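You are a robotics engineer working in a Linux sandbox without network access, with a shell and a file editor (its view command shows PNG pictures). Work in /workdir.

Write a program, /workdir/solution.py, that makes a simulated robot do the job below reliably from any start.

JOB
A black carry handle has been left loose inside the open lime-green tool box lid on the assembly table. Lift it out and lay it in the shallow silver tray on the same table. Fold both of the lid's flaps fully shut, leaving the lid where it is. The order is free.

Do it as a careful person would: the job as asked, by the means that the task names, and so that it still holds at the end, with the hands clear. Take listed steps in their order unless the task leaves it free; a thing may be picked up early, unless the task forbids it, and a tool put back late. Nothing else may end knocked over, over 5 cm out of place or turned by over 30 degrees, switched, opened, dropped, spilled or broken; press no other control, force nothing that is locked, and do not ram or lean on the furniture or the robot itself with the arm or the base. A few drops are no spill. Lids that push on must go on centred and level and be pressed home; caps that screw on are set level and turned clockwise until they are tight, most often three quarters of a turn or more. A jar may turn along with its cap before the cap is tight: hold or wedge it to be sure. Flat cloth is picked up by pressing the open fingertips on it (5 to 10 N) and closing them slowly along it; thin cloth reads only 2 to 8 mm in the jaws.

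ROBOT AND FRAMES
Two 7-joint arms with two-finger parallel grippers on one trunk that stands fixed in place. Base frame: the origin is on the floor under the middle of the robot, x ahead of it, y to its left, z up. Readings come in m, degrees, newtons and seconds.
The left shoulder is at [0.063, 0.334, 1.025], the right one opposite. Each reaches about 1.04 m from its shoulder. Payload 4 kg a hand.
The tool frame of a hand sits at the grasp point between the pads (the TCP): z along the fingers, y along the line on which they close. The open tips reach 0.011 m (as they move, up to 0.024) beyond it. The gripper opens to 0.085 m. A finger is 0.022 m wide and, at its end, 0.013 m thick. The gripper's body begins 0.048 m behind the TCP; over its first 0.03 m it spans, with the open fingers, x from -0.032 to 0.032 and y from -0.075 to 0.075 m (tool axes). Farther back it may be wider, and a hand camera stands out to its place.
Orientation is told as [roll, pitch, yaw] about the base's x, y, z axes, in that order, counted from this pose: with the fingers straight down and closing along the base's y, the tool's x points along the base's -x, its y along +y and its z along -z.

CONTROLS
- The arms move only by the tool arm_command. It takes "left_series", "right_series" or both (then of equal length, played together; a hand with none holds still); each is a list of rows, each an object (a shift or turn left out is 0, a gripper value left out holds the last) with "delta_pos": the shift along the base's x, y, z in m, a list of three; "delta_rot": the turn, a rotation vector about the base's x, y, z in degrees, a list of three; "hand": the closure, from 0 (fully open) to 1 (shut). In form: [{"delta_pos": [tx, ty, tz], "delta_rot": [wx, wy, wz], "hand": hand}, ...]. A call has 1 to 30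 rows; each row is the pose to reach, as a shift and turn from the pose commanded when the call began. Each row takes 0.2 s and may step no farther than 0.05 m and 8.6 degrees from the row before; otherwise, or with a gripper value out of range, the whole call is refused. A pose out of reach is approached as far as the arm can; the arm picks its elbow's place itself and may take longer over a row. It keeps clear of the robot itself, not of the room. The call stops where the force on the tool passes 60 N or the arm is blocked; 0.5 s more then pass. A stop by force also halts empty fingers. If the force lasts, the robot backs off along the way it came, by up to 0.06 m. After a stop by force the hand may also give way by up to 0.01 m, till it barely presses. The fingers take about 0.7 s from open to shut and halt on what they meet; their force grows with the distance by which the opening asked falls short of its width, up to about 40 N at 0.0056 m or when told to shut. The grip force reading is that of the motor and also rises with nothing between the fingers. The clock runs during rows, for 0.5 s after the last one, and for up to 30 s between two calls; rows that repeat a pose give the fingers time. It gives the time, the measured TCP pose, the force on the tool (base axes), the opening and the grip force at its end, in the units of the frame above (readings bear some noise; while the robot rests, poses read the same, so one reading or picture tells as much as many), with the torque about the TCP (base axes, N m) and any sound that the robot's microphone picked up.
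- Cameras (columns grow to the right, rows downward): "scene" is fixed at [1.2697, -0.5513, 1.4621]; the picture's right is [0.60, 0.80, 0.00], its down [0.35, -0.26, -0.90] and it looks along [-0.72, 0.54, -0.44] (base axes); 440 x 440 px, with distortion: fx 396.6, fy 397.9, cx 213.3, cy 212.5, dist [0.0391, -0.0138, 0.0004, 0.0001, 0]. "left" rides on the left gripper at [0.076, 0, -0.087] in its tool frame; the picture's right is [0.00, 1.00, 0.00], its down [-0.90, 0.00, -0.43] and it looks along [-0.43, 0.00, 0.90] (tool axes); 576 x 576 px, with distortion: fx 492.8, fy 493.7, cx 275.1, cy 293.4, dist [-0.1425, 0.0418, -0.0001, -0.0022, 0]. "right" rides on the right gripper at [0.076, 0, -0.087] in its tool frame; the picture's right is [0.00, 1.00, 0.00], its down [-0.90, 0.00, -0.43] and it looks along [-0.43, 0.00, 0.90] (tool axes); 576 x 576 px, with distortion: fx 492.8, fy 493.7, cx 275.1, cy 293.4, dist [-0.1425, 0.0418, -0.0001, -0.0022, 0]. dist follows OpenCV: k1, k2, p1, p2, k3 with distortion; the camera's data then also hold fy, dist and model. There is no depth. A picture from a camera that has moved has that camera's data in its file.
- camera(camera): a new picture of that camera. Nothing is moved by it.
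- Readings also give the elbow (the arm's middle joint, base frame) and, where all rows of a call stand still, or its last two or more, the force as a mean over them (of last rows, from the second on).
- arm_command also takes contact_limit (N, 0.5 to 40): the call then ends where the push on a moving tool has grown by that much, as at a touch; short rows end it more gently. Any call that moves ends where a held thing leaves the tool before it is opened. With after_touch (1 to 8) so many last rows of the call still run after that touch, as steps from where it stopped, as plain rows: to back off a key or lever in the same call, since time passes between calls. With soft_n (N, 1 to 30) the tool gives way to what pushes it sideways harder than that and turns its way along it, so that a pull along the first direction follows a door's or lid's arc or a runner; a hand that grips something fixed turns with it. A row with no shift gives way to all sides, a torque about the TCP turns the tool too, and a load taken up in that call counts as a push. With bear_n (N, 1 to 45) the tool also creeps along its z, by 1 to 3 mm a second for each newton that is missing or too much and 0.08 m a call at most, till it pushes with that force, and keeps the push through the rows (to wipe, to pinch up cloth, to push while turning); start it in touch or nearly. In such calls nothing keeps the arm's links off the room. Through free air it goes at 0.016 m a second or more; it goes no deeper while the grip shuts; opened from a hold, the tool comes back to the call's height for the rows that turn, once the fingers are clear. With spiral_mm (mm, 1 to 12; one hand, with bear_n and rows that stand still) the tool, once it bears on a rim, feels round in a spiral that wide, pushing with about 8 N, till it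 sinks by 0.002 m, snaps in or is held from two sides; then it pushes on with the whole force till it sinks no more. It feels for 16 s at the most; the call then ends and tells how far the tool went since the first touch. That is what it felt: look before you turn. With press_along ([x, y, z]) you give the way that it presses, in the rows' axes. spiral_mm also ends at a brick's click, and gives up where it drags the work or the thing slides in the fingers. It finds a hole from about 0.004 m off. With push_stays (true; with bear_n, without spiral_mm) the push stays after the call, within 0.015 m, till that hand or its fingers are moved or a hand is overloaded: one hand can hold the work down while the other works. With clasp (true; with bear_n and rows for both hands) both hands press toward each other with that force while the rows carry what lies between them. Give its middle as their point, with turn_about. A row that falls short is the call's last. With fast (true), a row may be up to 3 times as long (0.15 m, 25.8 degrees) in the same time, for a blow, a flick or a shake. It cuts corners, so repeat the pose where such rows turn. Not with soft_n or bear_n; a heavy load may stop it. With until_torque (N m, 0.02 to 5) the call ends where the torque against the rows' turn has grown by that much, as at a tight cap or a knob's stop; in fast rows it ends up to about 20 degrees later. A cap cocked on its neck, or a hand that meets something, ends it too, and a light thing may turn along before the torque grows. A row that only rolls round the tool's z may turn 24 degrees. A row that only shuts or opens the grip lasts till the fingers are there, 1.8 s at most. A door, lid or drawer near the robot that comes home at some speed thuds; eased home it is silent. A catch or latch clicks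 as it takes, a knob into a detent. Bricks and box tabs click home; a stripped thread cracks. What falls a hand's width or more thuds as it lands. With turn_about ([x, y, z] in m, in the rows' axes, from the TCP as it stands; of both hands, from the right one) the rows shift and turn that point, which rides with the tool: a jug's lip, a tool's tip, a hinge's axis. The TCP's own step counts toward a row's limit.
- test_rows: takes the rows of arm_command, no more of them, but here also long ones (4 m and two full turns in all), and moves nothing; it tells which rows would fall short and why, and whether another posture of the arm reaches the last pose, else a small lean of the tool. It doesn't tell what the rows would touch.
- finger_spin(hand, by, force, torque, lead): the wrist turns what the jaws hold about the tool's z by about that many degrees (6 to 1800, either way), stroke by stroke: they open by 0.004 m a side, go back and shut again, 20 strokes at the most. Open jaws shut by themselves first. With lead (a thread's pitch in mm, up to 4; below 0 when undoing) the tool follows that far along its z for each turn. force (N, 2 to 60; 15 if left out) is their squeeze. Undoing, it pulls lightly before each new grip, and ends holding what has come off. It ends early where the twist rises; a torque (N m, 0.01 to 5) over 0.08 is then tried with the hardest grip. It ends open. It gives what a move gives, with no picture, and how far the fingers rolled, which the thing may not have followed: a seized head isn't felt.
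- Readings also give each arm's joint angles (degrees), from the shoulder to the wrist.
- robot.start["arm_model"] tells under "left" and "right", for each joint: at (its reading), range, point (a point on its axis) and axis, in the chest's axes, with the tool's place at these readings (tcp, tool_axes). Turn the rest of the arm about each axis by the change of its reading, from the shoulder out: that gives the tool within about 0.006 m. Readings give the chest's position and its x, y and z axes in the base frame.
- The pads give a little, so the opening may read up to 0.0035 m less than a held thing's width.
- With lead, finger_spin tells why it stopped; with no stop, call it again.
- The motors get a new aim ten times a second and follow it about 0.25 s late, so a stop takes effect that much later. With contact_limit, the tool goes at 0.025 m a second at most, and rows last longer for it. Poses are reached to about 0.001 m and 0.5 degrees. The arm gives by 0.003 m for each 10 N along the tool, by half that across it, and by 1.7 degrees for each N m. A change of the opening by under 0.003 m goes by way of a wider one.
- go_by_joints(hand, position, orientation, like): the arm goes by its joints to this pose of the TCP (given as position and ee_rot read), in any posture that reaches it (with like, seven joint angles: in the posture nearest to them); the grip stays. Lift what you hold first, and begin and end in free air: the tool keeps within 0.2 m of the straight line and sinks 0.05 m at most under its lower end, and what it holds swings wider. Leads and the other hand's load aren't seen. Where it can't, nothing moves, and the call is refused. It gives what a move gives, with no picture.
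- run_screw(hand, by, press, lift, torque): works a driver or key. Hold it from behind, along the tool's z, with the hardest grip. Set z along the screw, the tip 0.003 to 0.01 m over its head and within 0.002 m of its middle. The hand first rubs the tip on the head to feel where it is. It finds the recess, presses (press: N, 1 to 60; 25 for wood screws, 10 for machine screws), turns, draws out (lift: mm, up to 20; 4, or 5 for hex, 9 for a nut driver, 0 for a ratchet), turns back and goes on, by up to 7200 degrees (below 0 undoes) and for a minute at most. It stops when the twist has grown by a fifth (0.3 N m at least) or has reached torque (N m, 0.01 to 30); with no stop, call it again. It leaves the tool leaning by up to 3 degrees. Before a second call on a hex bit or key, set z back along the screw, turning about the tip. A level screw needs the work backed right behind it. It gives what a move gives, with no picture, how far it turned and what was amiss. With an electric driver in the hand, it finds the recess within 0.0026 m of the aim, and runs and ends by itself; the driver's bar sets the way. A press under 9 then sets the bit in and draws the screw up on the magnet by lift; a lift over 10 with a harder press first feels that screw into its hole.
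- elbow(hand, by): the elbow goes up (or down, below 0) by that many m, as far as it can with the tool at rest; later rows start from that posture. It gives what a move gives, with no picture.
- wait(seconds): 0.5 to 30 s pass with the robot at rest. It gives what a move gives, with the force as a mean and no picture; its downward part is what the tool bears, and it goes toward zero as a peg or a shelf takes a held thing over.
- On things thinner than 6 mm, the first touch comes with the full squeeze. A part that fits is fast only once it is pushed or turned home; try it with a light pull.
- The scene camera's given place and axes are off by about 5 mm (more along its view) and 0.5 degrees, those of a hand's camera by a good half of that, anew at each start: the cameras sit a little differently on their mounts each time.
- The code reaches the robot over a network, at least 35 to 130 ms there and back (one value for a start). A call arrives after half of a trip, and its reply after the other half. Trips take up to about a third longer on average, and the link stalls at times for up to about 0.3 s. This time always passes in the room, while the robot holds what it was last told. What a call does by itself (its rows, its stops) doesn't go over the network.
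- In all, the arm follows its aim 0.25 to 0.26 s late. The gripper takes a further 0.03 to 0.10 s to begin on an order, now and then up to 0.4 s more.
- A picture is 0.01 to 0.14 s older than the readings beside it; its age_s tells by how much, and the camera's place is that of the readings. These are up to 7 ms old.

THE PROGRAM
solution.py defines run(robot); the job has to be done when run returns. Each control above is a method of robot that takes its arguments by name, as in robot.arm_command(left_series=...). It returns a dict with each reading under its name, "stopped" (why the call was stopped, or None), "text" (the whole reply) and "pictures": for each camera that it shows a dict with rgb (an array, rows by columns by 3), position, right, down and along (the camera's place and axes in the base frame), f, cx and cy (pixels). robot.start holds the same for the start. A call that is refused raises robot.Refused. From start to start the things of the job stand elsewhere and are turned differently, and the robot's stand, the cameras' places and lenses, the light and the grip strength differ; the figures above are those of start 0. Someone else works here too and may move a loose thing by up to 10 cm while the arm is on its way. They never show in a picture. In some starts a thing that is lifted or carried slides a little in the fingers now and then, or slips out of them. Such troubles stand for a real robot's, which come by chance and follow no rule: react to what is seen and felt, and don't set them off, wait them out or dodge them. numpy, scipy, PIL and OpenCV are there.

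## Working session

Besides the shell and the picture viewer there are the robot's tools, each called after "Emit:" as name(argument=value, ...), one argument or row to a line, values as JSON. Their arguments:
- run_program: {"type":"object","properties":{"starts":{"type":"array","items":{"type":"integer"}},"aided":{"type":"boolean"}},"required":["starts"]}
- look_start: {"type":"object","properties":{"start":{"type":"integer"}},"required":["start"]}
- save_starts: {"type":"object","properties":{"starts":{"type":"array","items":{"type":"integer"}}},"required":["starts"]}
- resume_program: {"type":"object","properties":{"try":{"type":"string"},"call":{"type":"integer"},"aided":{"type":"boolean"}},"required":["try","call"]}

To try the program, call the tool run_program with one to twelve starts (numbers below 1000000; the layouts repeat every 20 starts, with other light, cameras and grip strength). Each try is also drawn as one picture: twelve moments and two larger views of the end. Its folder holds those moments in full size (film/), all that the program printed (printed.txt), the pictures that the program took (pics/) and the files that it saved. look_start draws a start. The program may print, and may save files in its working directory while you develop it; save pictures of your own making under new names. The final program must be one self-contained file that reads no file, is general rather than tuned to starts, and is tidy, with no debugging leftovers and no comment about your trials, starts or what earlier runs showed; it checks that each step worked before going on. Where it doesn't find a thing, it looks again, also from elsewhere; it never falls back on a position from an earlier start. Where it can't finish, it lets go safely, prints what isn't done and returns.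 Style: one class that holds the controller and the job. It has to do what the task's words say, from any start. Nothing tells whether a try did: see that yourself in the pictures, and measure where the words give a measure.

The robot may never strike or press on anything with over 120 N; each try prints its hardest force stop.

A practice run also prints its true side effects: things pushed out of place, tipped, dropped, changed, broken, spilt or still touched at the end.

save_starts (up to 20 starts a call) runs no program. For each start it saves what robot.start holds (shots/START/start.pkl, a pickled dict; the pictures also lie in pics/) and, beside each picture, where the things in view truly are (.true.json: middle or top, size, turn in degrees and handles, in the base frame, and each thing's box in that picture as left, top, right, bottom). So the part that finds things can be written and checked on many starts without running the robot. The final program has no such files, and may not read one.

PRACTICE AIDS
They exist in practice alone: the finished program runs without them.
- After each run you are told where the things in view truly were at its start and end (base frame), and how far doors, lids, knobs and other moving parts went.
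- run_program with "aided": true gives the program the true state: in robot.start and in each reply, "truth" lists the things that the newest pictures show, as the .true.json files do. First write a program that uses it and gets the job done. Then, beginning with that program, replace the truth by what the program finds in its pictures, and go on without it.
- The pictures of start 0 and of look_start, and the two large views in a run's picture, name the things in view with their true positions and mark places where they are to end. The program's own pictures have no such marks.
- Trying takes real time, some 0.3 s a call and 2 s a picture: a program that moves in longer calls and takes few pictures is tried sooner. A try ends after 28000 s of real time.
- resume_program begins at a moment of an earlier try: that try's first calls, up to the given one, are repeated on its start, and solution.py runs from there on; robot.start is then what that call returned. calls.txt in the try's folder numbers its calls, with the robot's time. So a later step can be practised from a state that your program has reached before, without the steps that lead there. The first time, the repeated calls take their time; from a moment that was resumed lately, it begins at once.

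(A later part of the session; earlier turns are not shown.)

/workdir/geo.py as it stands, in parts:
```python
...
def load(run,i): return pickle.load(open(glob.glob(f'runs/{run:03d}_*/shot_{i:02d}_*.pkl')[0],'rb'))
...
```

```bash
cd /workdir && ls && cat base.py geo.py mont.py truth.py && cat ex7.py
```

```text
base.py
ex1.py
ex10.py
ex11.py
ex12.py
ex2.py
ex3.py
ex4.py
ex5.py
ex6.py
ex7.py
ex8.py
ex9.py
geo.py
mont.py
pics
runs
shots
solution.py
start0
truth.py
v
import pickle
import numpy as np, cv2
from scipy.spatial.transform import Rotation as Rot
R0=np.diag([-1.,1.,-1.])
def ori(r=0,p=0,y=0): return Rot.from_euler('xyz',[r,p,y],degrees=True).as_matrix()@R0
def rot(axis,deg): return Rot.from_rotvec(np.radians(deg)*np.asarray(axis,float)/np.linalg.norm(axis)).as_matrix()
X,Y,Z=np.eye(3)
class B:
    def __init__(s,robot):
        s.r=robot; s.st=robot.start; s.n=0
    def pose(s,h): return np.array(s.st[h+'_position']), ori(*s.st[h+'_ee_rot'])
    def rows(s,h,p,R,hand=None,step=0.045,ang=8,n=None):
        p0,Ra=s.pose(h); d=np.asarray(p)-p0; w=Rot.from_matrix(R@Ra.T).as_rotvec(degrees=True)
        n=n or max(1,int(np.ceil(max(np.linalg.norm(d)/step,np.linalg.norm(w)/ang))))
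        out=[]
        for i in range(1,n+1):
            r={'delta_pos':(d*i/n).tolist(),'delta_rot':(w*i/n).tolist()}
            if hand is not None: r['hand']=hand
            out.append(r)
        return out
    def move(s,h,p,R,hand=None,step=0.045,ang=8,**kw):
        while True:
            rows=s.rows(h,p,R,hand,step,ang)
            s.st=s.r.arm_command(**{h+'_series':rows[:30]},**kw)
            if len(rows)<=30 or s.st['stopped']: break
        q,Q=s.pose(h)
        print(h,'->',np.round(p,3),'err',np.round(q-p,4),round(np.degrees(Rot.from_matrix(Q@R.T).magnitude()),1),'stop',s.st['stopped'],'F',s.st[h+'_ft_force'],'w',s.st[h+'_grip_width'],'J',s.st[h+'_joint angles'])
    def grip(s,h,v):
        s.st=s.r.arm_command(**{h+'_series':[{'hand':v}]})
        print(h,'grip',v,s.st[h+'_grip_width'],s.st[h+'_grip_force'],s.st[h+'_ft_force'])
    def shot(s,c,name=None):
        r=s.r.camera(camera=c); p=r['pictures'][c]; p['truth']=r.get('truth')
        pickle.dump(p,open(f'shot_{s.n:02d}_{name or c}.pkl','wb')); s.n+=1
        return p
def eul(R): return Rot.from_matrix(R@R0.T).as_euler('xyz',degrees=True).tolist()
def gbj(b,h,p,R,like):
    try:
        b.st=b.r.go_by_joints(hand=h,position=list(map(float,p)),orientation=eul(R),like=like)
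        print(h,'gbj',np.round(p,3),b.st[h+'_position'],b.st[h+'_joint angles'],b.st[h+'_elbow'],b.st['t'],b.st['stopped'])
    except b.r.Refused as e: print('refused',e)
def tr(b,*names):
    T={t['name']:t for t in b.st.get('truth') or []}
    print('   truth',b.st['t'],[(n[:6],T[n].get('centre',T[n].get('top')),T[n].get('yaw'),T[n].get('tilt'),T[n].get('now')) for n in T if any(k in n for k in names)], [l for l in b.st['text'].split('\n') if 'heard' in l])
    return T
def path(b,h,poses,**kw):
    p0,Ra=b.pose(h)
    rows=[{'delta_pos':(p-p0).tolist(),'delta_rot':Rot.from_matrix(R@Ra.T).as_rotvec(degrees=True).tolist(),'hand':1-w/0.085} for p,R,w in poses]
    b.st=b.r.arm_command(**{h+'_series':rows},**kw)
    print(h,'path',b.st['stopped'],b.st[h+'_ft_force'],np.round(b.pose(h)[0]-poses[-1][0],4))
import pickle,glob,numpy as np,cv2
def load(run,i): return pickle.load(open(glob.glob(f'runs/{run:03d}_*/shot_{i:02d}_*.pkl')[0],'rb'))
def KD(p): return np.array([[p['f'],0,p['cx']],[0,p.get('fy',p['f']),p['cy']],[0,0,1.]]),np.array(p.get('dist',np.zeros(5)),float)
def Rc(p): return np.array([p['right'],p['down'],p['along']],float)
def rays(p,uv):
    K,D=KD(p); n=cv2.undistortPoints(np.array(uv,float).reshape(-1,1,2),K,D).reshape(-1,2)
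    d=np.c_[n,np.ones(len(n))]@Rc(p); return d/np.linalg.norm(d,axis=1)[:,None]
def proj(p,P):
    K,D=KD(p); c=(np.asarray(P,float).reshape(-1,3)-p['position'])@Rc(p).T
    x,y=c[:,0]/c[:,2],c[:,1]/c[:,2]; r2=x*x+y*y; k=1+D[0]*r2+D[1]*r2*r2+D[4]*r2**3
    u=x*k+2*D[2]*x*y+D[3]*(r2+2*x*x); v=y*k+D[2]*(r2+2*y*y)+2*D[3]*x*y
    o=np.c_[K[0,0]*u+K[0,2],K[1,1]*v+K[1,2]]; o[(c[:,2]<0.01)|(r2>2)]=-1000
    return o
def onz(p,uv,z):
    d=rays(p,uv); return p['position']+d*((z-p['position'][2])/d[:,2])[:,None]
def tri(*obs):
    A=np.zeros((3,3));b=np.zeros(3)
    for p,uv in obs:
        d=rays(p,uv)[0];M=np.eye(3)-np.outer(d,d);A+=M;b+=M@p['position']
    P=np.linalg.solve(A,b); return P.round(4),[round(float(np.linalg.norm(proj(p,P)[0]-uv)),1) for p,uv in obs]
def ortho(p,z,x0,x1,y0,y1,res=0.001):
    xs=np.arange(x1,x0,-res);ys=np.arange(y1,y0,-res)
    Xg,Yg=np.meshgrid(xs,ys,indexing='ij');uv=proj(p,np.c_[Xg.ravel(),Yg.ravel(),np.full(Xg.size,z)]).astype(np.float32).reshape(*Xg.shape,2)
    return cv2.remap(p['rgb'],uv[...,0],uv[...,1],cv2.INTER_LINEAR)
import sys,glob,pickle,cv2,numpy as np
def mont(files,out,cols=3,sz=576):
    ims=[]
    for f in files:
        im=pickle.load(open(f,'rb'))['rgb'][:,:,::-1] if f.endswith('pkl') else cv2.imread(f)
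        im=cv2.resize(im,(sz,int(sz*im.shape[0]/im.shape[1])),interpolation=cv2.INTER_AREA).copy()
        cv2.putText(im,'/'.join(f.split('/')[1:])[-34:],(3,14),0,0.45,(0,0,255),1)
        ims.append(im)
    h=max(i.shape[0] for i in ims); ims=[np.pad(i,((0,h-i.shape[0]),(0,0),(0,0))) for i in ims]
    while len(ims)%cols: ims.append(ims[0]*0)
    cv2.imwrite(out,np.vstack([np.hstack(ims[i:i+cols]) for i in range(0,len(ims),cols)]))
if __name__=='__main__':
    mont(sys.argv[4:],sys.argv[1],int(sys.argv[2]),int(sys.argv[3]))
import json,pickle
def truth(s):
    T={}
    for c in ('scene','right','left'):
        for t in json.load(open(f'shots/{s}/pics/000_{c}.true.json'))['things']: T[t['name']]=t
    return T
def run(robot):
    b=B(robot)
    T=tr(b,'handle')
    lp=np.array(T['left flap of lid number one']['pivot']); L=lp-[0,0.1235,0.986]
    gbj(b,'right',[0.55,-0.28,1.25],rot(Y,-25)@ori(0,0,180),[0,15,0,70,0,80,0])
    b.shot('right')
    for side,nm,rad,bm in ((-1,'right flap',0.101,42),):
        hinge=L+[0,side*0.124,0.986]
        def pose(a,w,s,gap=0.0):
            beta=(90-max(a,15))*bm/75
            R=rot(X,side*beta)@rot(Y,-12)@ori(0,0,180)
            t=np.radians(a); tip=hinge+rad*np.array([0,-side*np.cos(t),np.sin(t)])
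            n=rot(X,side*beta)@np.array([0,side,0.]); d=rot(X,side*beta)@np.array([0,0,-1.])
            dz=np.sqrt(0.05715**2-(0.0376+w/2-0.0425)**2)-0.043
            return tip+n*(w/2-gap)+d*s-(0.011+dz)*R[:,2],R,w
        p,R,w=pose(90,0.04,0.016,0.018)
        b.move('right',p+[0,0,0.04],R,hand=1-w/0.085)
        b.move('right',p,R,step=0.01,contact_limit=5)
        path(b,'right',[pose(90,0.02,0.016,0.008)]*2)
        W=lambda a:np.interp(a,[0,35,55,90],[0.05,0.05,0.022,0.02]); S=lambda a:np.interp(a,[15,40,90],[0.007,0.013,0.016]); Gp=lambda a:np.interp(a,[60,90],[0,0.008])
        A=[90,55,30,15,10,7,5,4,3,2,1,0,-1,-2,-3]
        for a0,a1 in zip(A,A[1:]):
            path(b,'right',[pose(a,W(a),S(a),Gp(a)) for a in np.linspace(a0,a1,9)[1:]],contact_limit=6); print(a1,end=''); tr(b,nm,'tool box')
        b.shot('right');b.shot('scene')
        p,R=b.pose('right')
        b.move('right',p+[0,-side*0.012,0],R,step=0.001); tr(b,nm); b.shot('right')
        b.move('right',p+[0,-side*0.012,0]-0.12*R[:,2],R); tr(b,nm)
```

```bash
cd /workdir && ls runs runs/010_start1 runs/010_start1/pics shots/0 shots/0/pics && cat shots/0/pics/*right*.true.json | head -120
```

```text
runs:
002_start1
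003_start0
004_start0
005_start0
006_start0
007_start0
008_start0
009_start0
010_start1
010_start2
010_start3
010_start4
010_start5
010_start6
011_start1
012_start1
013_start0
014_start0

runs/010_start1:
calls.txt
film
film.png
log.txt
pics
printed.txt
shot_00_left.pkl
shot_01_right.pkl
shot_02_left.pkl
shot_03_left.pkl
shot_04_left.pkl
shot_05_left.pkl
solution.py

runs/010_start1/pics:
000_left.json
000_left.png
000_right.json
000_right.png
000_scene.json
000_scene.png
005_left.json
005_left.png
006_right.json
006_right.png
026_left.json
026_left.png
034_left.json
034_left.png
037_left.json
037_left.png
042_left.json
042_left.png

shots/0:
pics
start.pkl

shots/0/pics:
000_left.json
000_left.png
000_left.true.json
000_right.json
000_right.png
000_right.true.json
000_scene.json
000_scene.png
000_scene.true.json
{"time_s": 0.0, "things": [{"name": "carry handle", "centre": [0.64, -0.205, 0.97], "size": [0.029, 0.19, 0.042], "yaw": -90.0, "tilt": 0, "foot_top_z": [0.949, 0.991], "box": [330, 403, 380, 566]}, {"name": "weighing tray", "top": [0.624, 0.587, 0.854], "size": [0.224, 0.114], "yaw": -27.0}, {"name": "left flap of lid number one", "centre": [0.703, -0.155, 1.03], "handles": [[0.702, -0.152, 1.084]], "moves": "turns", "axis": [-1.0, 0.0, 0.0], "pivot": [0.702, -0.156, 0.986], "now": 91.0, "shut_open": [0.0, 98.0], "box": [385, 402, 477, 607]}, {"name": "right flap of lid number one", "centre": [0.703, -0.403, 1.03], "handles": [[0.702, -0.403, 1.084]], "moves": "turns", "axis": [1.0, 0.0, 0.0], "pivot": [0.702, -0.404, 0.986], "now": 88.0, "shut_open": [0.0, 98.0], "box": [66, 403, 156, 608]}, {"name": "left closing rod", "centre": [0.548, -0.118, 0.981], "moves": "turns", "axis": [1.0, 0.0, 0.0], "pivot": [0.43, -0.158, 0.94], "now": -0.0, "shut_open": [0.0, 80.0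], "box": [390, 268, 550, 607]}, {"name": "right closing rod", "centre": [0.548, -0.443, 0.981], "moves": "turns", "axis": [-1.0, 0.0, 0.0], "pivot": [0.43, -0.402, 0.94], "now": -0.0, "shut_open": [0.0, 80.0], "box": [-13, 268, 147, 608]}, {"name": "tool box lid number one", "centre": [0.702, -0.279, 0.967], "size": [0.272, 0.418, 0.044], "yaw": -90.0, "tilt": 0, "foot_top_z": [0.945, 0.989], "box": [96, 349, 442, 606]}, {"name": "right press ram", "centre": [0.678, 0.214, 0.948], "moves": "slides", "axis": [0.0, 0.0, -1.0], "now": 0.0, "shut_open": [0.0, 0.05]}]}
```

```bash
cd /workdir && cat ex10.py; ls runs/003_start0 runs/004_start0 runs/005_start0 runs/006_start0 runs/008_start0 runs/009_start0 | grep -v "^film\|calls\|log\|printed\|solution\|pics"; python3 mont.py v/a.png 3 500 runs/010_start1/shot_00_left.pkl runs/010_start1/shot_01_right.pkl runs/010_start1/shot_02_left.pkl runs/010_start1/shot_03_left.pkl runs/010_start1/shot_04_left.pkl runs/010_start1/shot_05_left.pkl
```

```text
import io,contextlib
def run(robot):
    b=B(robot); out=[]
    with contextlib.redirect_stdout(io.StringIO()):
        try: go(b,out)
        except Exception as e: out.append(repr(e))
    open('log.txt','w').write('\n'.join(out)+'\n')
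def go(b,out):
    T=tr(b); L=np.array(T['tool box lid number one']['centre'])*[1,1,0]
    gbj(b,'left',[0.50,0.45,1.22],rot(Y,-10)@ori(0,0,180),[0,15,0,70,0,80,0])
    # edge of the left press's middle plate, at y = 0.892
    def probe(R,back,hand,y0,x=-0.10,yend=0.895):
        b.move('left',L+[x,y0,1.024-back],R,hand=hand);b.move('left',L+[x,y0,1.024-back],R,hand=hand)
        b.move('left',L+[x,yend,1.024-back],R,step=0.005,contact_limit=2.5)
        p=b.pose('left')[0]-L; s=b.st['stopped']
        b.move('left',L+[x,y0,1.024-back],R,hand=hand)
        return f"{back}:{0.892-p[1]:.4f}"+('' if s else '?')
    R=ori(0,0,180)
    b.move('left',L+[-0.10,0.75,1.06],R)
    for w in (0.085,0.045,0.0):
        out.append(f'y w={w} '+' '.join(probe(R,k,1-w/0.085,0.80) for k in (-0.005,0.015,0.03,0.045,0.06,0.08,0.10,0.13,0.15)))
    b.move('left',L+[-0.10,0.75,1.06],R)
    for yaw in (90,270):
        R=ori(0,0,180); b.move('left',L+[-0.10,0.73,1.06],R)
        R=ori(0,0,yaw); b.move('left',L+[-0.10,0.73,1.06],R)
        out.append(f'x yaw={yaw} '+' '.join(probe(R,k,0.47,0.765) for k in (-0.005,0.015,0.03,0.045,0.06,0.08,0.10,0.13,0.15)))
        b.move('left',L+[-0.10,0.73,1.06],R)
runs/003_start0:
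shot_00_left.pkl
shot_01_right.pkl
shot_02_left.pkl
shot_03_left.pkl
shot_04_left.pkl
shot_05_right.pkl
shot_06_right.pkl
shot_07_right.pkl
shot_08_scene.pkl

runs/004_start0:
shot_00_right.pkl
shot_01_right.pkl
shot_02_right.pkl
shot_03_right.pkl
shot_04_right.pkl
shot_05_right.pkl
shot_06_right.pkl
shot_07_right.pkl
shot_08_left.pkl
shot_09_left.pkl
shot_10_left.pkl
shot_11_left.pkl
shot_12_left.pkl
shot_13_left.pkl
shot_14_left.pkl
shot_15_left.pkl

runs/005_start0:
shot_00_left.pkl
shot_01_left.pkl
shot_02_left.pkl
shot_03_left.pkl
shot_04_right.pkl
shot_05_right.pkl
shot_06_right.pkl
shot_07_right.pkl
shot_08_right.pkl
shot_09_right.pkl
shot_10_right.pkl
shot_11_right.pkl
shot_12_right.pkl
shot_13_left.pkl
shot_14_left.pkl

runs/006_start0:
shot_00_left.pkl
shot_01_left.pkl
shot_02_left.pkl
shot_03_left.pkl
shot_04_left.pkl

runs/008_start0:
shot_00_right.pkl
shot_01_right.pkl
shot_02_right.pkl
shot_03_right.pkl
shot_04_right.pkl
shot_05_right.pkl
shot_06_right.pkl
shot_07_right.pkl
shot_08_right.pkl
shot_09_right.pkl
shot_10_right.pkl
shot_11_right.pkl

runs/009_start0:
shot_00_right.pkl
shot_01_right.pkl
shot_02_scene.pkl
shot_03_right.pkl
```

View /workdir/v/a.png

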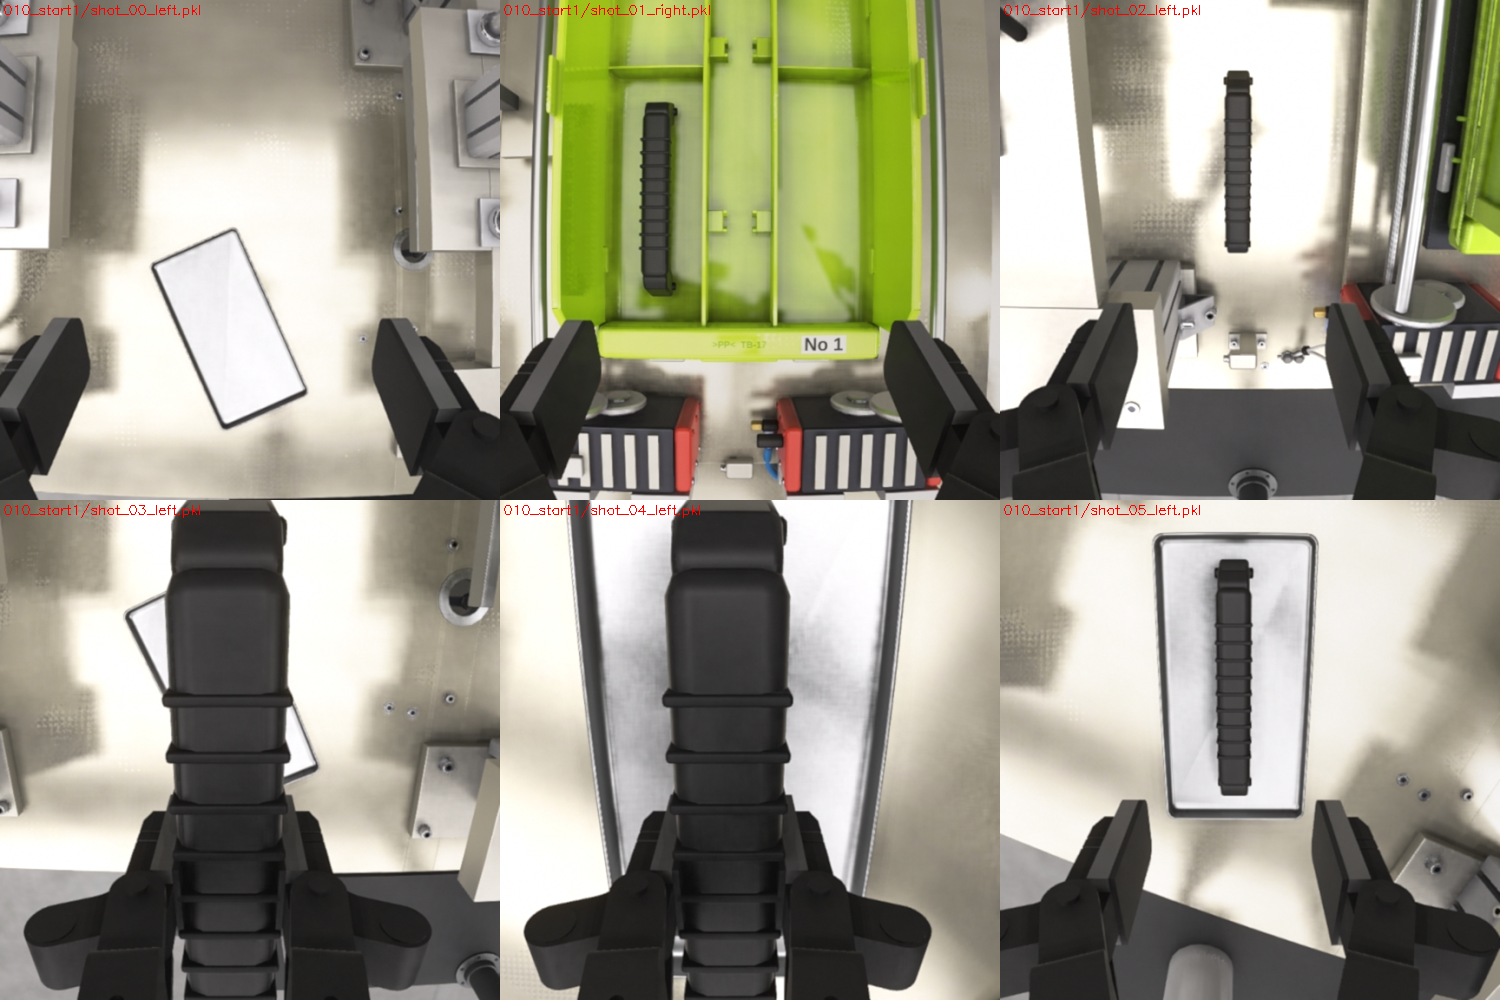

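```bash
cd /workdir && cat > /tmp/ls.py <<'E'
import sys,glob,pickle,numpy as np
for f in sorted(sum([glob.glob(f'runs/{r}*/shot_*.pkl') for r in sys.argv[1:]],[])):
    p=pickle.load(open(f,'rb')); h=[t for t in p['truth'] or [] if t['name']=='carry handle']
    print(f[5:],np.round(p['position'],2),np.round(p['along'],2),[(t['centre'],t['yaw'],t['tilt'],t['box']) for t in h])
E
python3 /tmp/ls.py 004 005 006 | cut -c1-170; python3 -c "
import pickle;p=pickle.load(open('runs/004_start0/shot_03_right.pkl','rb'));print(p.keys())"
```

```text
dict_keys(['position', 'right', 'down', 'along', 'f', 'cx', 'cy', 'fy', 'dist', 'model', 'age_s', 'rgb', 'truth'])Traceback (most recent call last):
  File "/tmp/ls.py", line 4, in <module>
    print(f[5:],np.round(p['position'],2),np.round(p['along'],2),[(t['centre'],t['yaw'],t['tilt'],t['box']) for t in h])
                                                                                                  ~^^^^^^^
KeyError: 'box'
```

```bash
cd /workdir && sed -i "s/,t\['box'\]//" /tmp/ls.py; python3 /tmp/ls.py 004 005 006 | cut -c1-150
```

```text
004_start0/shot_00_right.pkl [ 0.62 -0.27  1.26] [ 0.17 -0.18 -0.97] [([0.64, -0.205, 0.97], -90.0, 0)]
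004_start0/shot_01_right.pkl [ 0.65 -0.28  1.35] [-0.01 -0.01 -1.  ] [([0.64, -0.205, 0.97], -90.0, 0)]
004_start0/shot_02_right.pkl [ 0.72 -0.28  1.35] [ 0.07 -0.01 -1.  ] [([0.64, -0.205, 0.97], -90.0, 0)]
004_start0/shot_03_right.pkl [ 0.66 -0.13  1.35] [ 0. -0. -1.] [([0.64, -0.205, 0.97], -90.0, 0)]
004_start0/shot_04_right.pkl [ 0.65 -0.44  1.35] [-0.   -0.01 -1.  ] [([0.64, -0.205, 0.97], -90.0, 0)]
004_start0/shot_05_right.pkl [ 0.63 -0.21  1.23] [-0.01 -0.02 -1.  ] [([0.64, -0.205, 0.97], -90.0, 0)]
004_start0/shot_06_right.pkl [ 0.63 -0.46  1.2 ] [ 0.12  0.72 -0.69] [([0.64, -0.205, 0.97], -90.0, 0)]
004_start0/shot_07_right.pkl [ 0.64 -0.4   1.11] [-0.    0.77 -0.64] [([0.64, -0.205, 0.97], -90.0, 0)]
004_start0/shot_08_left.pkl [0.44 0.1  1.39] [ 0.07  0.01 -1.  ] [([0.64, -0.205, 0.97], -90.0, 0)]
004_start0/shot_09_left.pkl [0.44 0.3  1.39] [ 0.08  0.01 -1.  ] [([0.64, -0.205, 0.97], -90.0, 0)]
004_start0/shot_10_left.pkl [0.44 0.5  1.39] [ 0.08  0.01 -1.  ] [([0.64, -0.205, 0.97], -90.0, 0)]
004_start0/shot_11_left.pkl [0.44 0.7  1.39] [ 0.07  0.01 -1.  ] [([0.64, -0.205, 0.97], -90.0, 0)]
004_start0/shot_12_left.pkl [0.64 0.1  1.39] [ 0.08  0.01 -1.  ] [([0.64, -0.205, 0.97], -90.0, 0)]
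004_start0/shot_13_left.pkl [0.64 0.3  1.39] [ 0.07 -0.   -1.  ] [([0.64, -0.205, 0.97], -90.0, 0)]
004_start0/shot_14_left.pkl [0.64 0.5  1.39] [ 0.08  0.01 -1.  ] [([0.64, -0.205, 0.97], -90.0, 0)]
004_start0/shot_15_left.pkl [0.64 0.66 1.39] [ 0.08  0.01 -1.  ] [([0.64, -0.205, 0.97], -90.0, 0)]
005_start0/shot_00_left.pkl [ 0.53 -0.04  1.33] [ 0.04  0.01 -1.  ] [([0.64, -0.205, 0.97], -90.0, 0)]
005_start0/shot_01_left.pkl [0.53 0.06 1.33] [ 0.05  0.01 -1.  ] [([0.64, -0.205, 0.97], -90.0, 0)]
005_start0/shot_02_left.pkl [ 0.39 -0.    1.33] [ 0.04  0.01 -1.  ] [([0.64, -0.205, 0.97], -90.0, 0)]
005_start0/shot_03_left.pkl [ 0.69 -0.    1.33] [ 0.04  0.01 -1.  ] [([0.64, -0.205, 0.97], -90.0, 0)]
005_start0/shot_04_right.pkl [ 0.43 -0.28  1.35] [-0.01 -0.01 -1.  ] [([0.64, -0.205, 0.97], -90.0, 0)]
005_start0/shot_05_right.pkl [ 0.45 -0.5   1.35] [-0.01 -0.01 -1.  ] [([0.64, -0.205, 0.97], -90.0, 0)]
005_start0/shot_06_right.pkl [ 0.65 -0.55  1.35] [-0.01 -0.01 -1.  ] [([0.64, -0.205, 0.97], -90.0, 0)]
005_start0/shot_07_right.pkl [ 0.58 -0.2   1.35] [-0. -0. -1.] [([0.64, -0.205, 0.97], -90.0, 0)]
005_start0/shot_08_right.pkl [ 0.58 -0.2   1.35] [-0. -0. -1.] [([0.64, -0.205, 0.97], -90.0, 0)]
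005_start0/shot_09_right.pkl [ 0.58 -0.2   1.35] [-0. -0. -1.] [([0.64, -0.205, 0.97], -90.0, 0)]
005_start0/shot_10_right.pkl [ 0.58 -0.2   1.35] [-0. -0. -1.] [([0.64, -0.205, 0.97], -90.0, 0)]
005_start0/shot_11_right.pkl [ 0.58 -0.2   1.35] [-0. -0. -1.] [([0.64, -0.205, 0.97], -90.0, 0)]
005_start0/shot_12_right.pkl [ 0.58 -0.2   1.35] [-0. -0. -1.] [([0.64, -0.205, 0.97], -90.0, 0)]
005_start0/shot_13_left.pkl [0.53 0.02 1.51] [ 0.22  0.   -0.98] [([0.64, -0.205, 0.97], -90.0, 0)]
005_start0/shot_14_left.pkl [0.53 0.02 1.51] [ 0.22  0.   -0.98] [([0.64, -0.205, 0.97], -90.0, 0)]
006_start0/shot_00_left.pkl [0.54 0.04 1.49] [ 0.16  0.01 -0.99] [([0.64, -0.205, 0.97], -90.0, 0)]
006_start0/shot_01_left.pkl [0.54 0.04 1.49] [ 0.16  0.01 -0.99] [([0.64, -0.205, 0.97], -90.0, 0)]
006_start0/shot_02_left.pkl [0.54 0.04 1.49] [ 0.16  0.01 -0.99] [([0.64, -0.205, 0.97], -90.0, 0)]
006_start0/shot_03_left.pkl [0.54 0.04 1.49] [ 0.16  0.01 -0.99] [([0.64, -0.205, 0.97], -90.0, 0)]
006_start0/shot_04_left.pkl [0.54 0.04 1.49] [ 0.16  0.01 -0.99] [([0.64, -0.205, 0.97], -90.0, 0)]
```

```bash
cd /workdir && python3 /tmp/ls.py 007 008 009 | cut -c1-150; python3 mont.py v/a.png 4 400 runs/008_start0/shot_*.pkl
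```

```text
007_start0/shot_00_right.pkl [ 0.69 -0.3   1.18] [-0.3   0.42 -0.86] [([0.64, -0.205, 0.97], -90.0, 0)]
007_start0/shot_01_right.pkl [ 0.7  -0.27  1.11] [-0.3   0.41 -0.86] [([0.663, -0.224, 0.97], -91.0, 0)]
007_start0/shot_02_right.pkl [ 0.7  -0.25  1.07] [-0.3   0.41 -0.86] [([0.664, -0.214, 0.97], -95.0, 0)]
007_start0/shot_03_right.pkl [ 0.7  -0.25  1.07] [-0.3   0.41 -0.86] [([0.664, -0.207, 0.97], -90.0, 2)]
007_start0/shot_04_scene.pkl [ 1.27 -0.55  1.46] [-0.72  0.54 -0.44] [([0.664, -0.207, 0.97], -90.0, 2)]
007_start0/shot_05_right.pkl [ 0.7  -0.27  1.25] [-0.3   0.42 -0.86] [([0.656, -0.227, 1.145], -90.0, 2)]
007_start0/shot_06_right.pkl [ 0.62 -0.03  1.07] [-0.28  0.08 -0.96] [([0.579, -0.029, 0.958], -91.0, 23)]
007_start0/shot_07_right.pkl [ 0.62 -0.03  1.08] [-0.28  0.08 -0.96] [([0.584, -0.02, 0.864], 116.0, 94)]
007_start0/shot_08_right.pkl [ 0.75 -0.23  1.13] [-0.18  0.   -0.98] [([0.584, -0.02, 0.864], 116.0, 94)]
007_start0/shot_09_right.pkl [ 0.75 -0.23  1.24] [-0.19 -0.   -0.98] [([0.584, -0.02, 0.864], 116.0, 94)]
007_start0/shot_10_right.pkl [ 0.75 -0.33  1.13] [-0.19  0.   -0.98] [([0.584, -0.02, 0.864], 116.0, 94)]
007_start0/shot_11_right.pkl [ 0.75 -0.33  1.24] [-0.19  0.   -0.98] [([0.584, -0.02, 0.864], 116.0, 94)]
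007_start0/shot_12_right.pkl [ 0.59 -0.3   1.33] [-0.09 -0.   -1.  ] [([0.584, -0.02, 0.864], 116.0, 94)]
008_start0/shot_00_right.pkl [ 0.58 -0.28  1.36] [-0.01 -0.   -1.  ] [([0.64, -0.205, 0.97], -90.0, 0)]
008_start0/shot_01_right.pkl [ 0.75 -0.41  1.23] [-0.23  0.   -0.97] [([0.64, -0.205, 0.97], -90.0, 0)]
008_start0/shot_02_right.pkl [ 0.75 -0.4   1.19] [-0.23 -0.   -0.97] [([0.64, -0.205, 0.97], -90.0, 0)]
008_start0/shot_03_right.pkl [ 0.75 -0.36  1.19] [-0.23 -0.13 -0.96] [([0.64, -0.205, 0.97], -90.0, 0)]
008_start0/shot_04_right.pkl [ 0.75 -0.33  1.18] [-0.23 -0.23 -0.95] [([0.64, -0.205, 0.97], -90.0, 0)]
008_start0/shot_05_right.pkl [ 0.75 -0.31  1.16] [-0.24 -0.33 -0.91] [([0.64, -0.205, 0.97], -90.0, 0)]
008_start0/shot_06_right.pkl [ 0.75 -0.29  1.14] [-0.23 -0.42 -0.88] [([0.64, -0.205, 0.97], -90.0, 0)]
008_start0/shot_07_right.pkl [ 0.75 -0.27  1.12] [-0.24 -0.49 -0.84] [([0.64, -0.205, 0.97], -90.0, 0)]
008_start0/shot_08_right.pkl [ 0.75 -0.26  1.11] [-0.23 -0.53 -0.82] [([0.64, -0.206, 0.97], -90.0, 0)]
008_start0/shot_09_right.pkl [ 0.75 -0.26  1.1 ] [-0.23 -0.56 -0.79] [([0.64, -0.207, 0.97], -90.0, 0)]
008_start0/shot_10_right.pkl [ 0.75 -0.26  1.09] [-0.24 -0.58 -0.78] [([0.64, -0.207, 0.97], -90.0, 0)]
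008_start0/shot_11_right.pkl [ 0.75 -0.24  1.09] [-0.24 -0.58 -0.78] [([0.64, -0.207, 0.97], -90.0, 0)]
009_start0/shot_00_right.pkl [ 0.58 -0.28  1.36] [-0.01 -0.   -1.  ] [([0.64, -0.205, 0.97], -90.0, 0)]
009_start0/shot_01_right.pkl [ 0.75 -0.24  1.08] [-0.23 -0.65 -0.72] [([0.64, -0.206, 0.97], -90.0, 0)]
009_start0/shot_02_scene.pkl [ 1.27 -0.55  1.46] [-0.72  0.54 -0.44] [([0.64, -0.206, 0.97], -90.0, 0)]
009_start0/shot_03_right.pkl [ 0.75 -0.23  1.08] [-0.23 -0.65 -0.72] [([0.64, -0.206, 0.97], -90.0, 0)]
```

View /workdir/v/a.png

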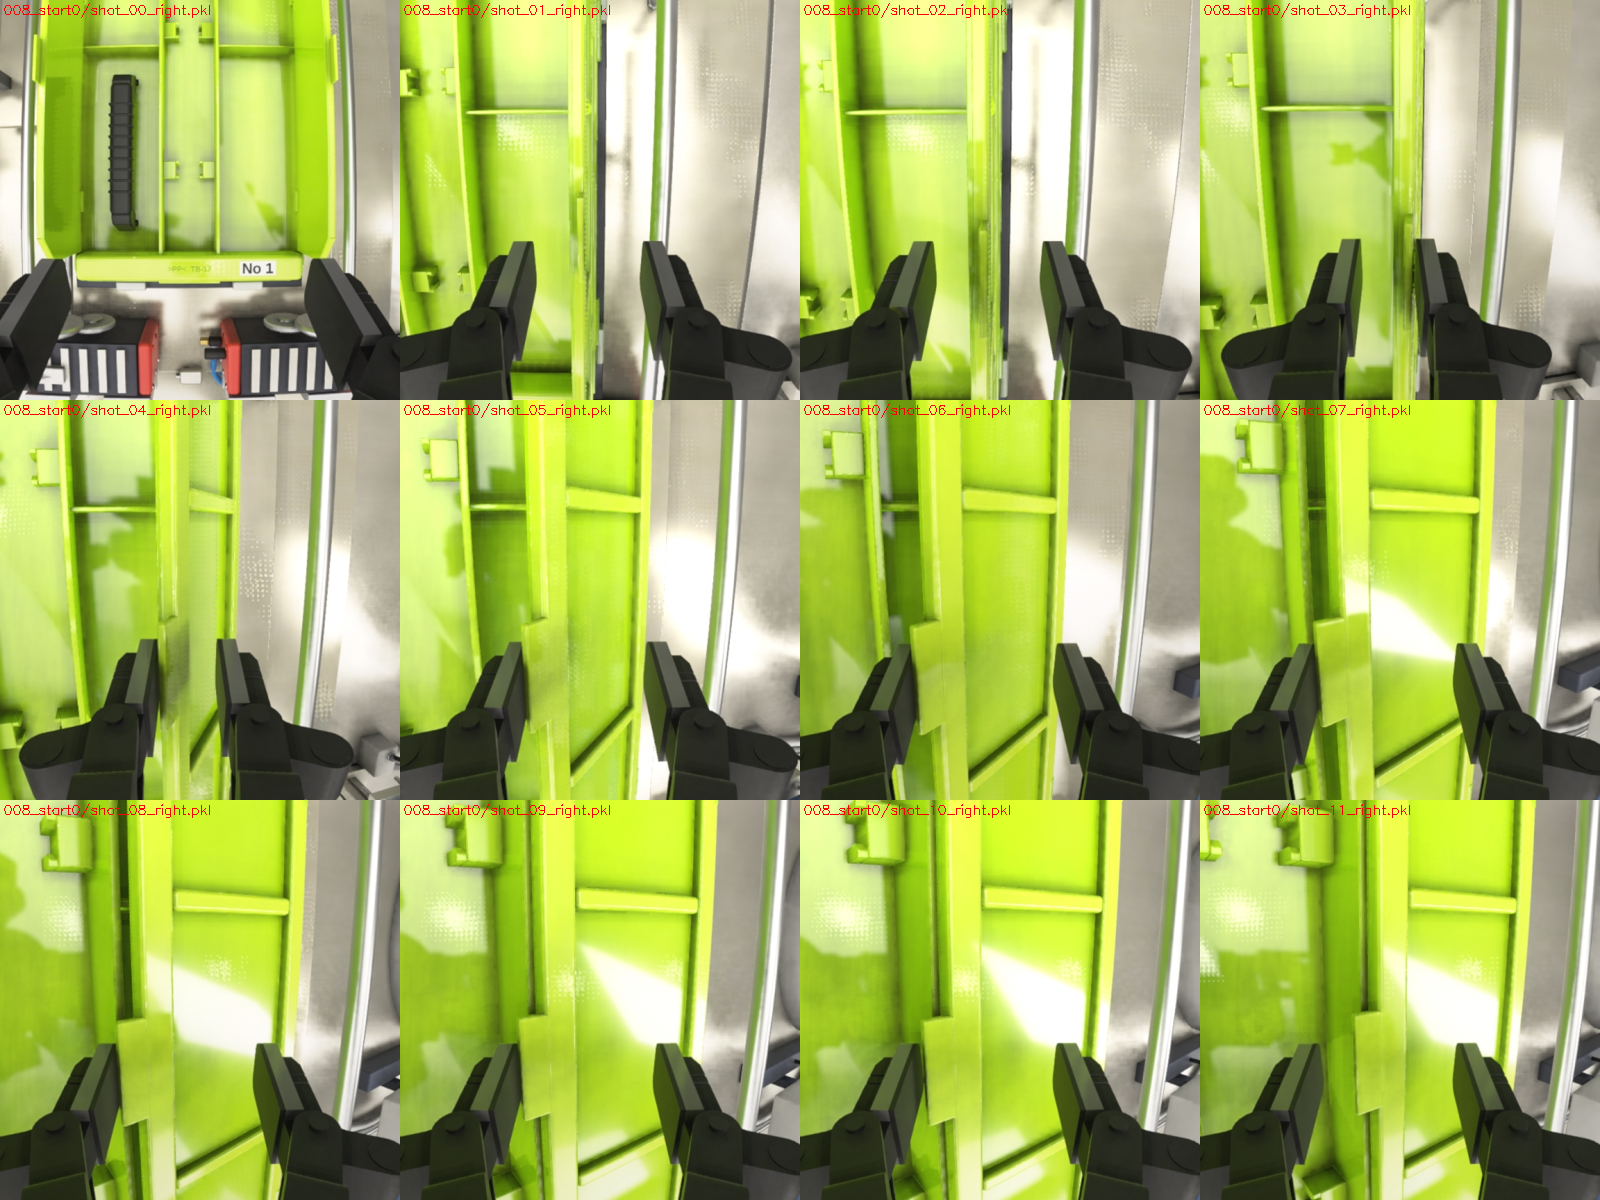

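```bash
cd /workdir && python3 mont.py v/a.png 3 500 runs/004_start0/shot_0[567]*.pkl runs/007_start0/shot_0[127]*.pkl
```

```text
(no output)
```

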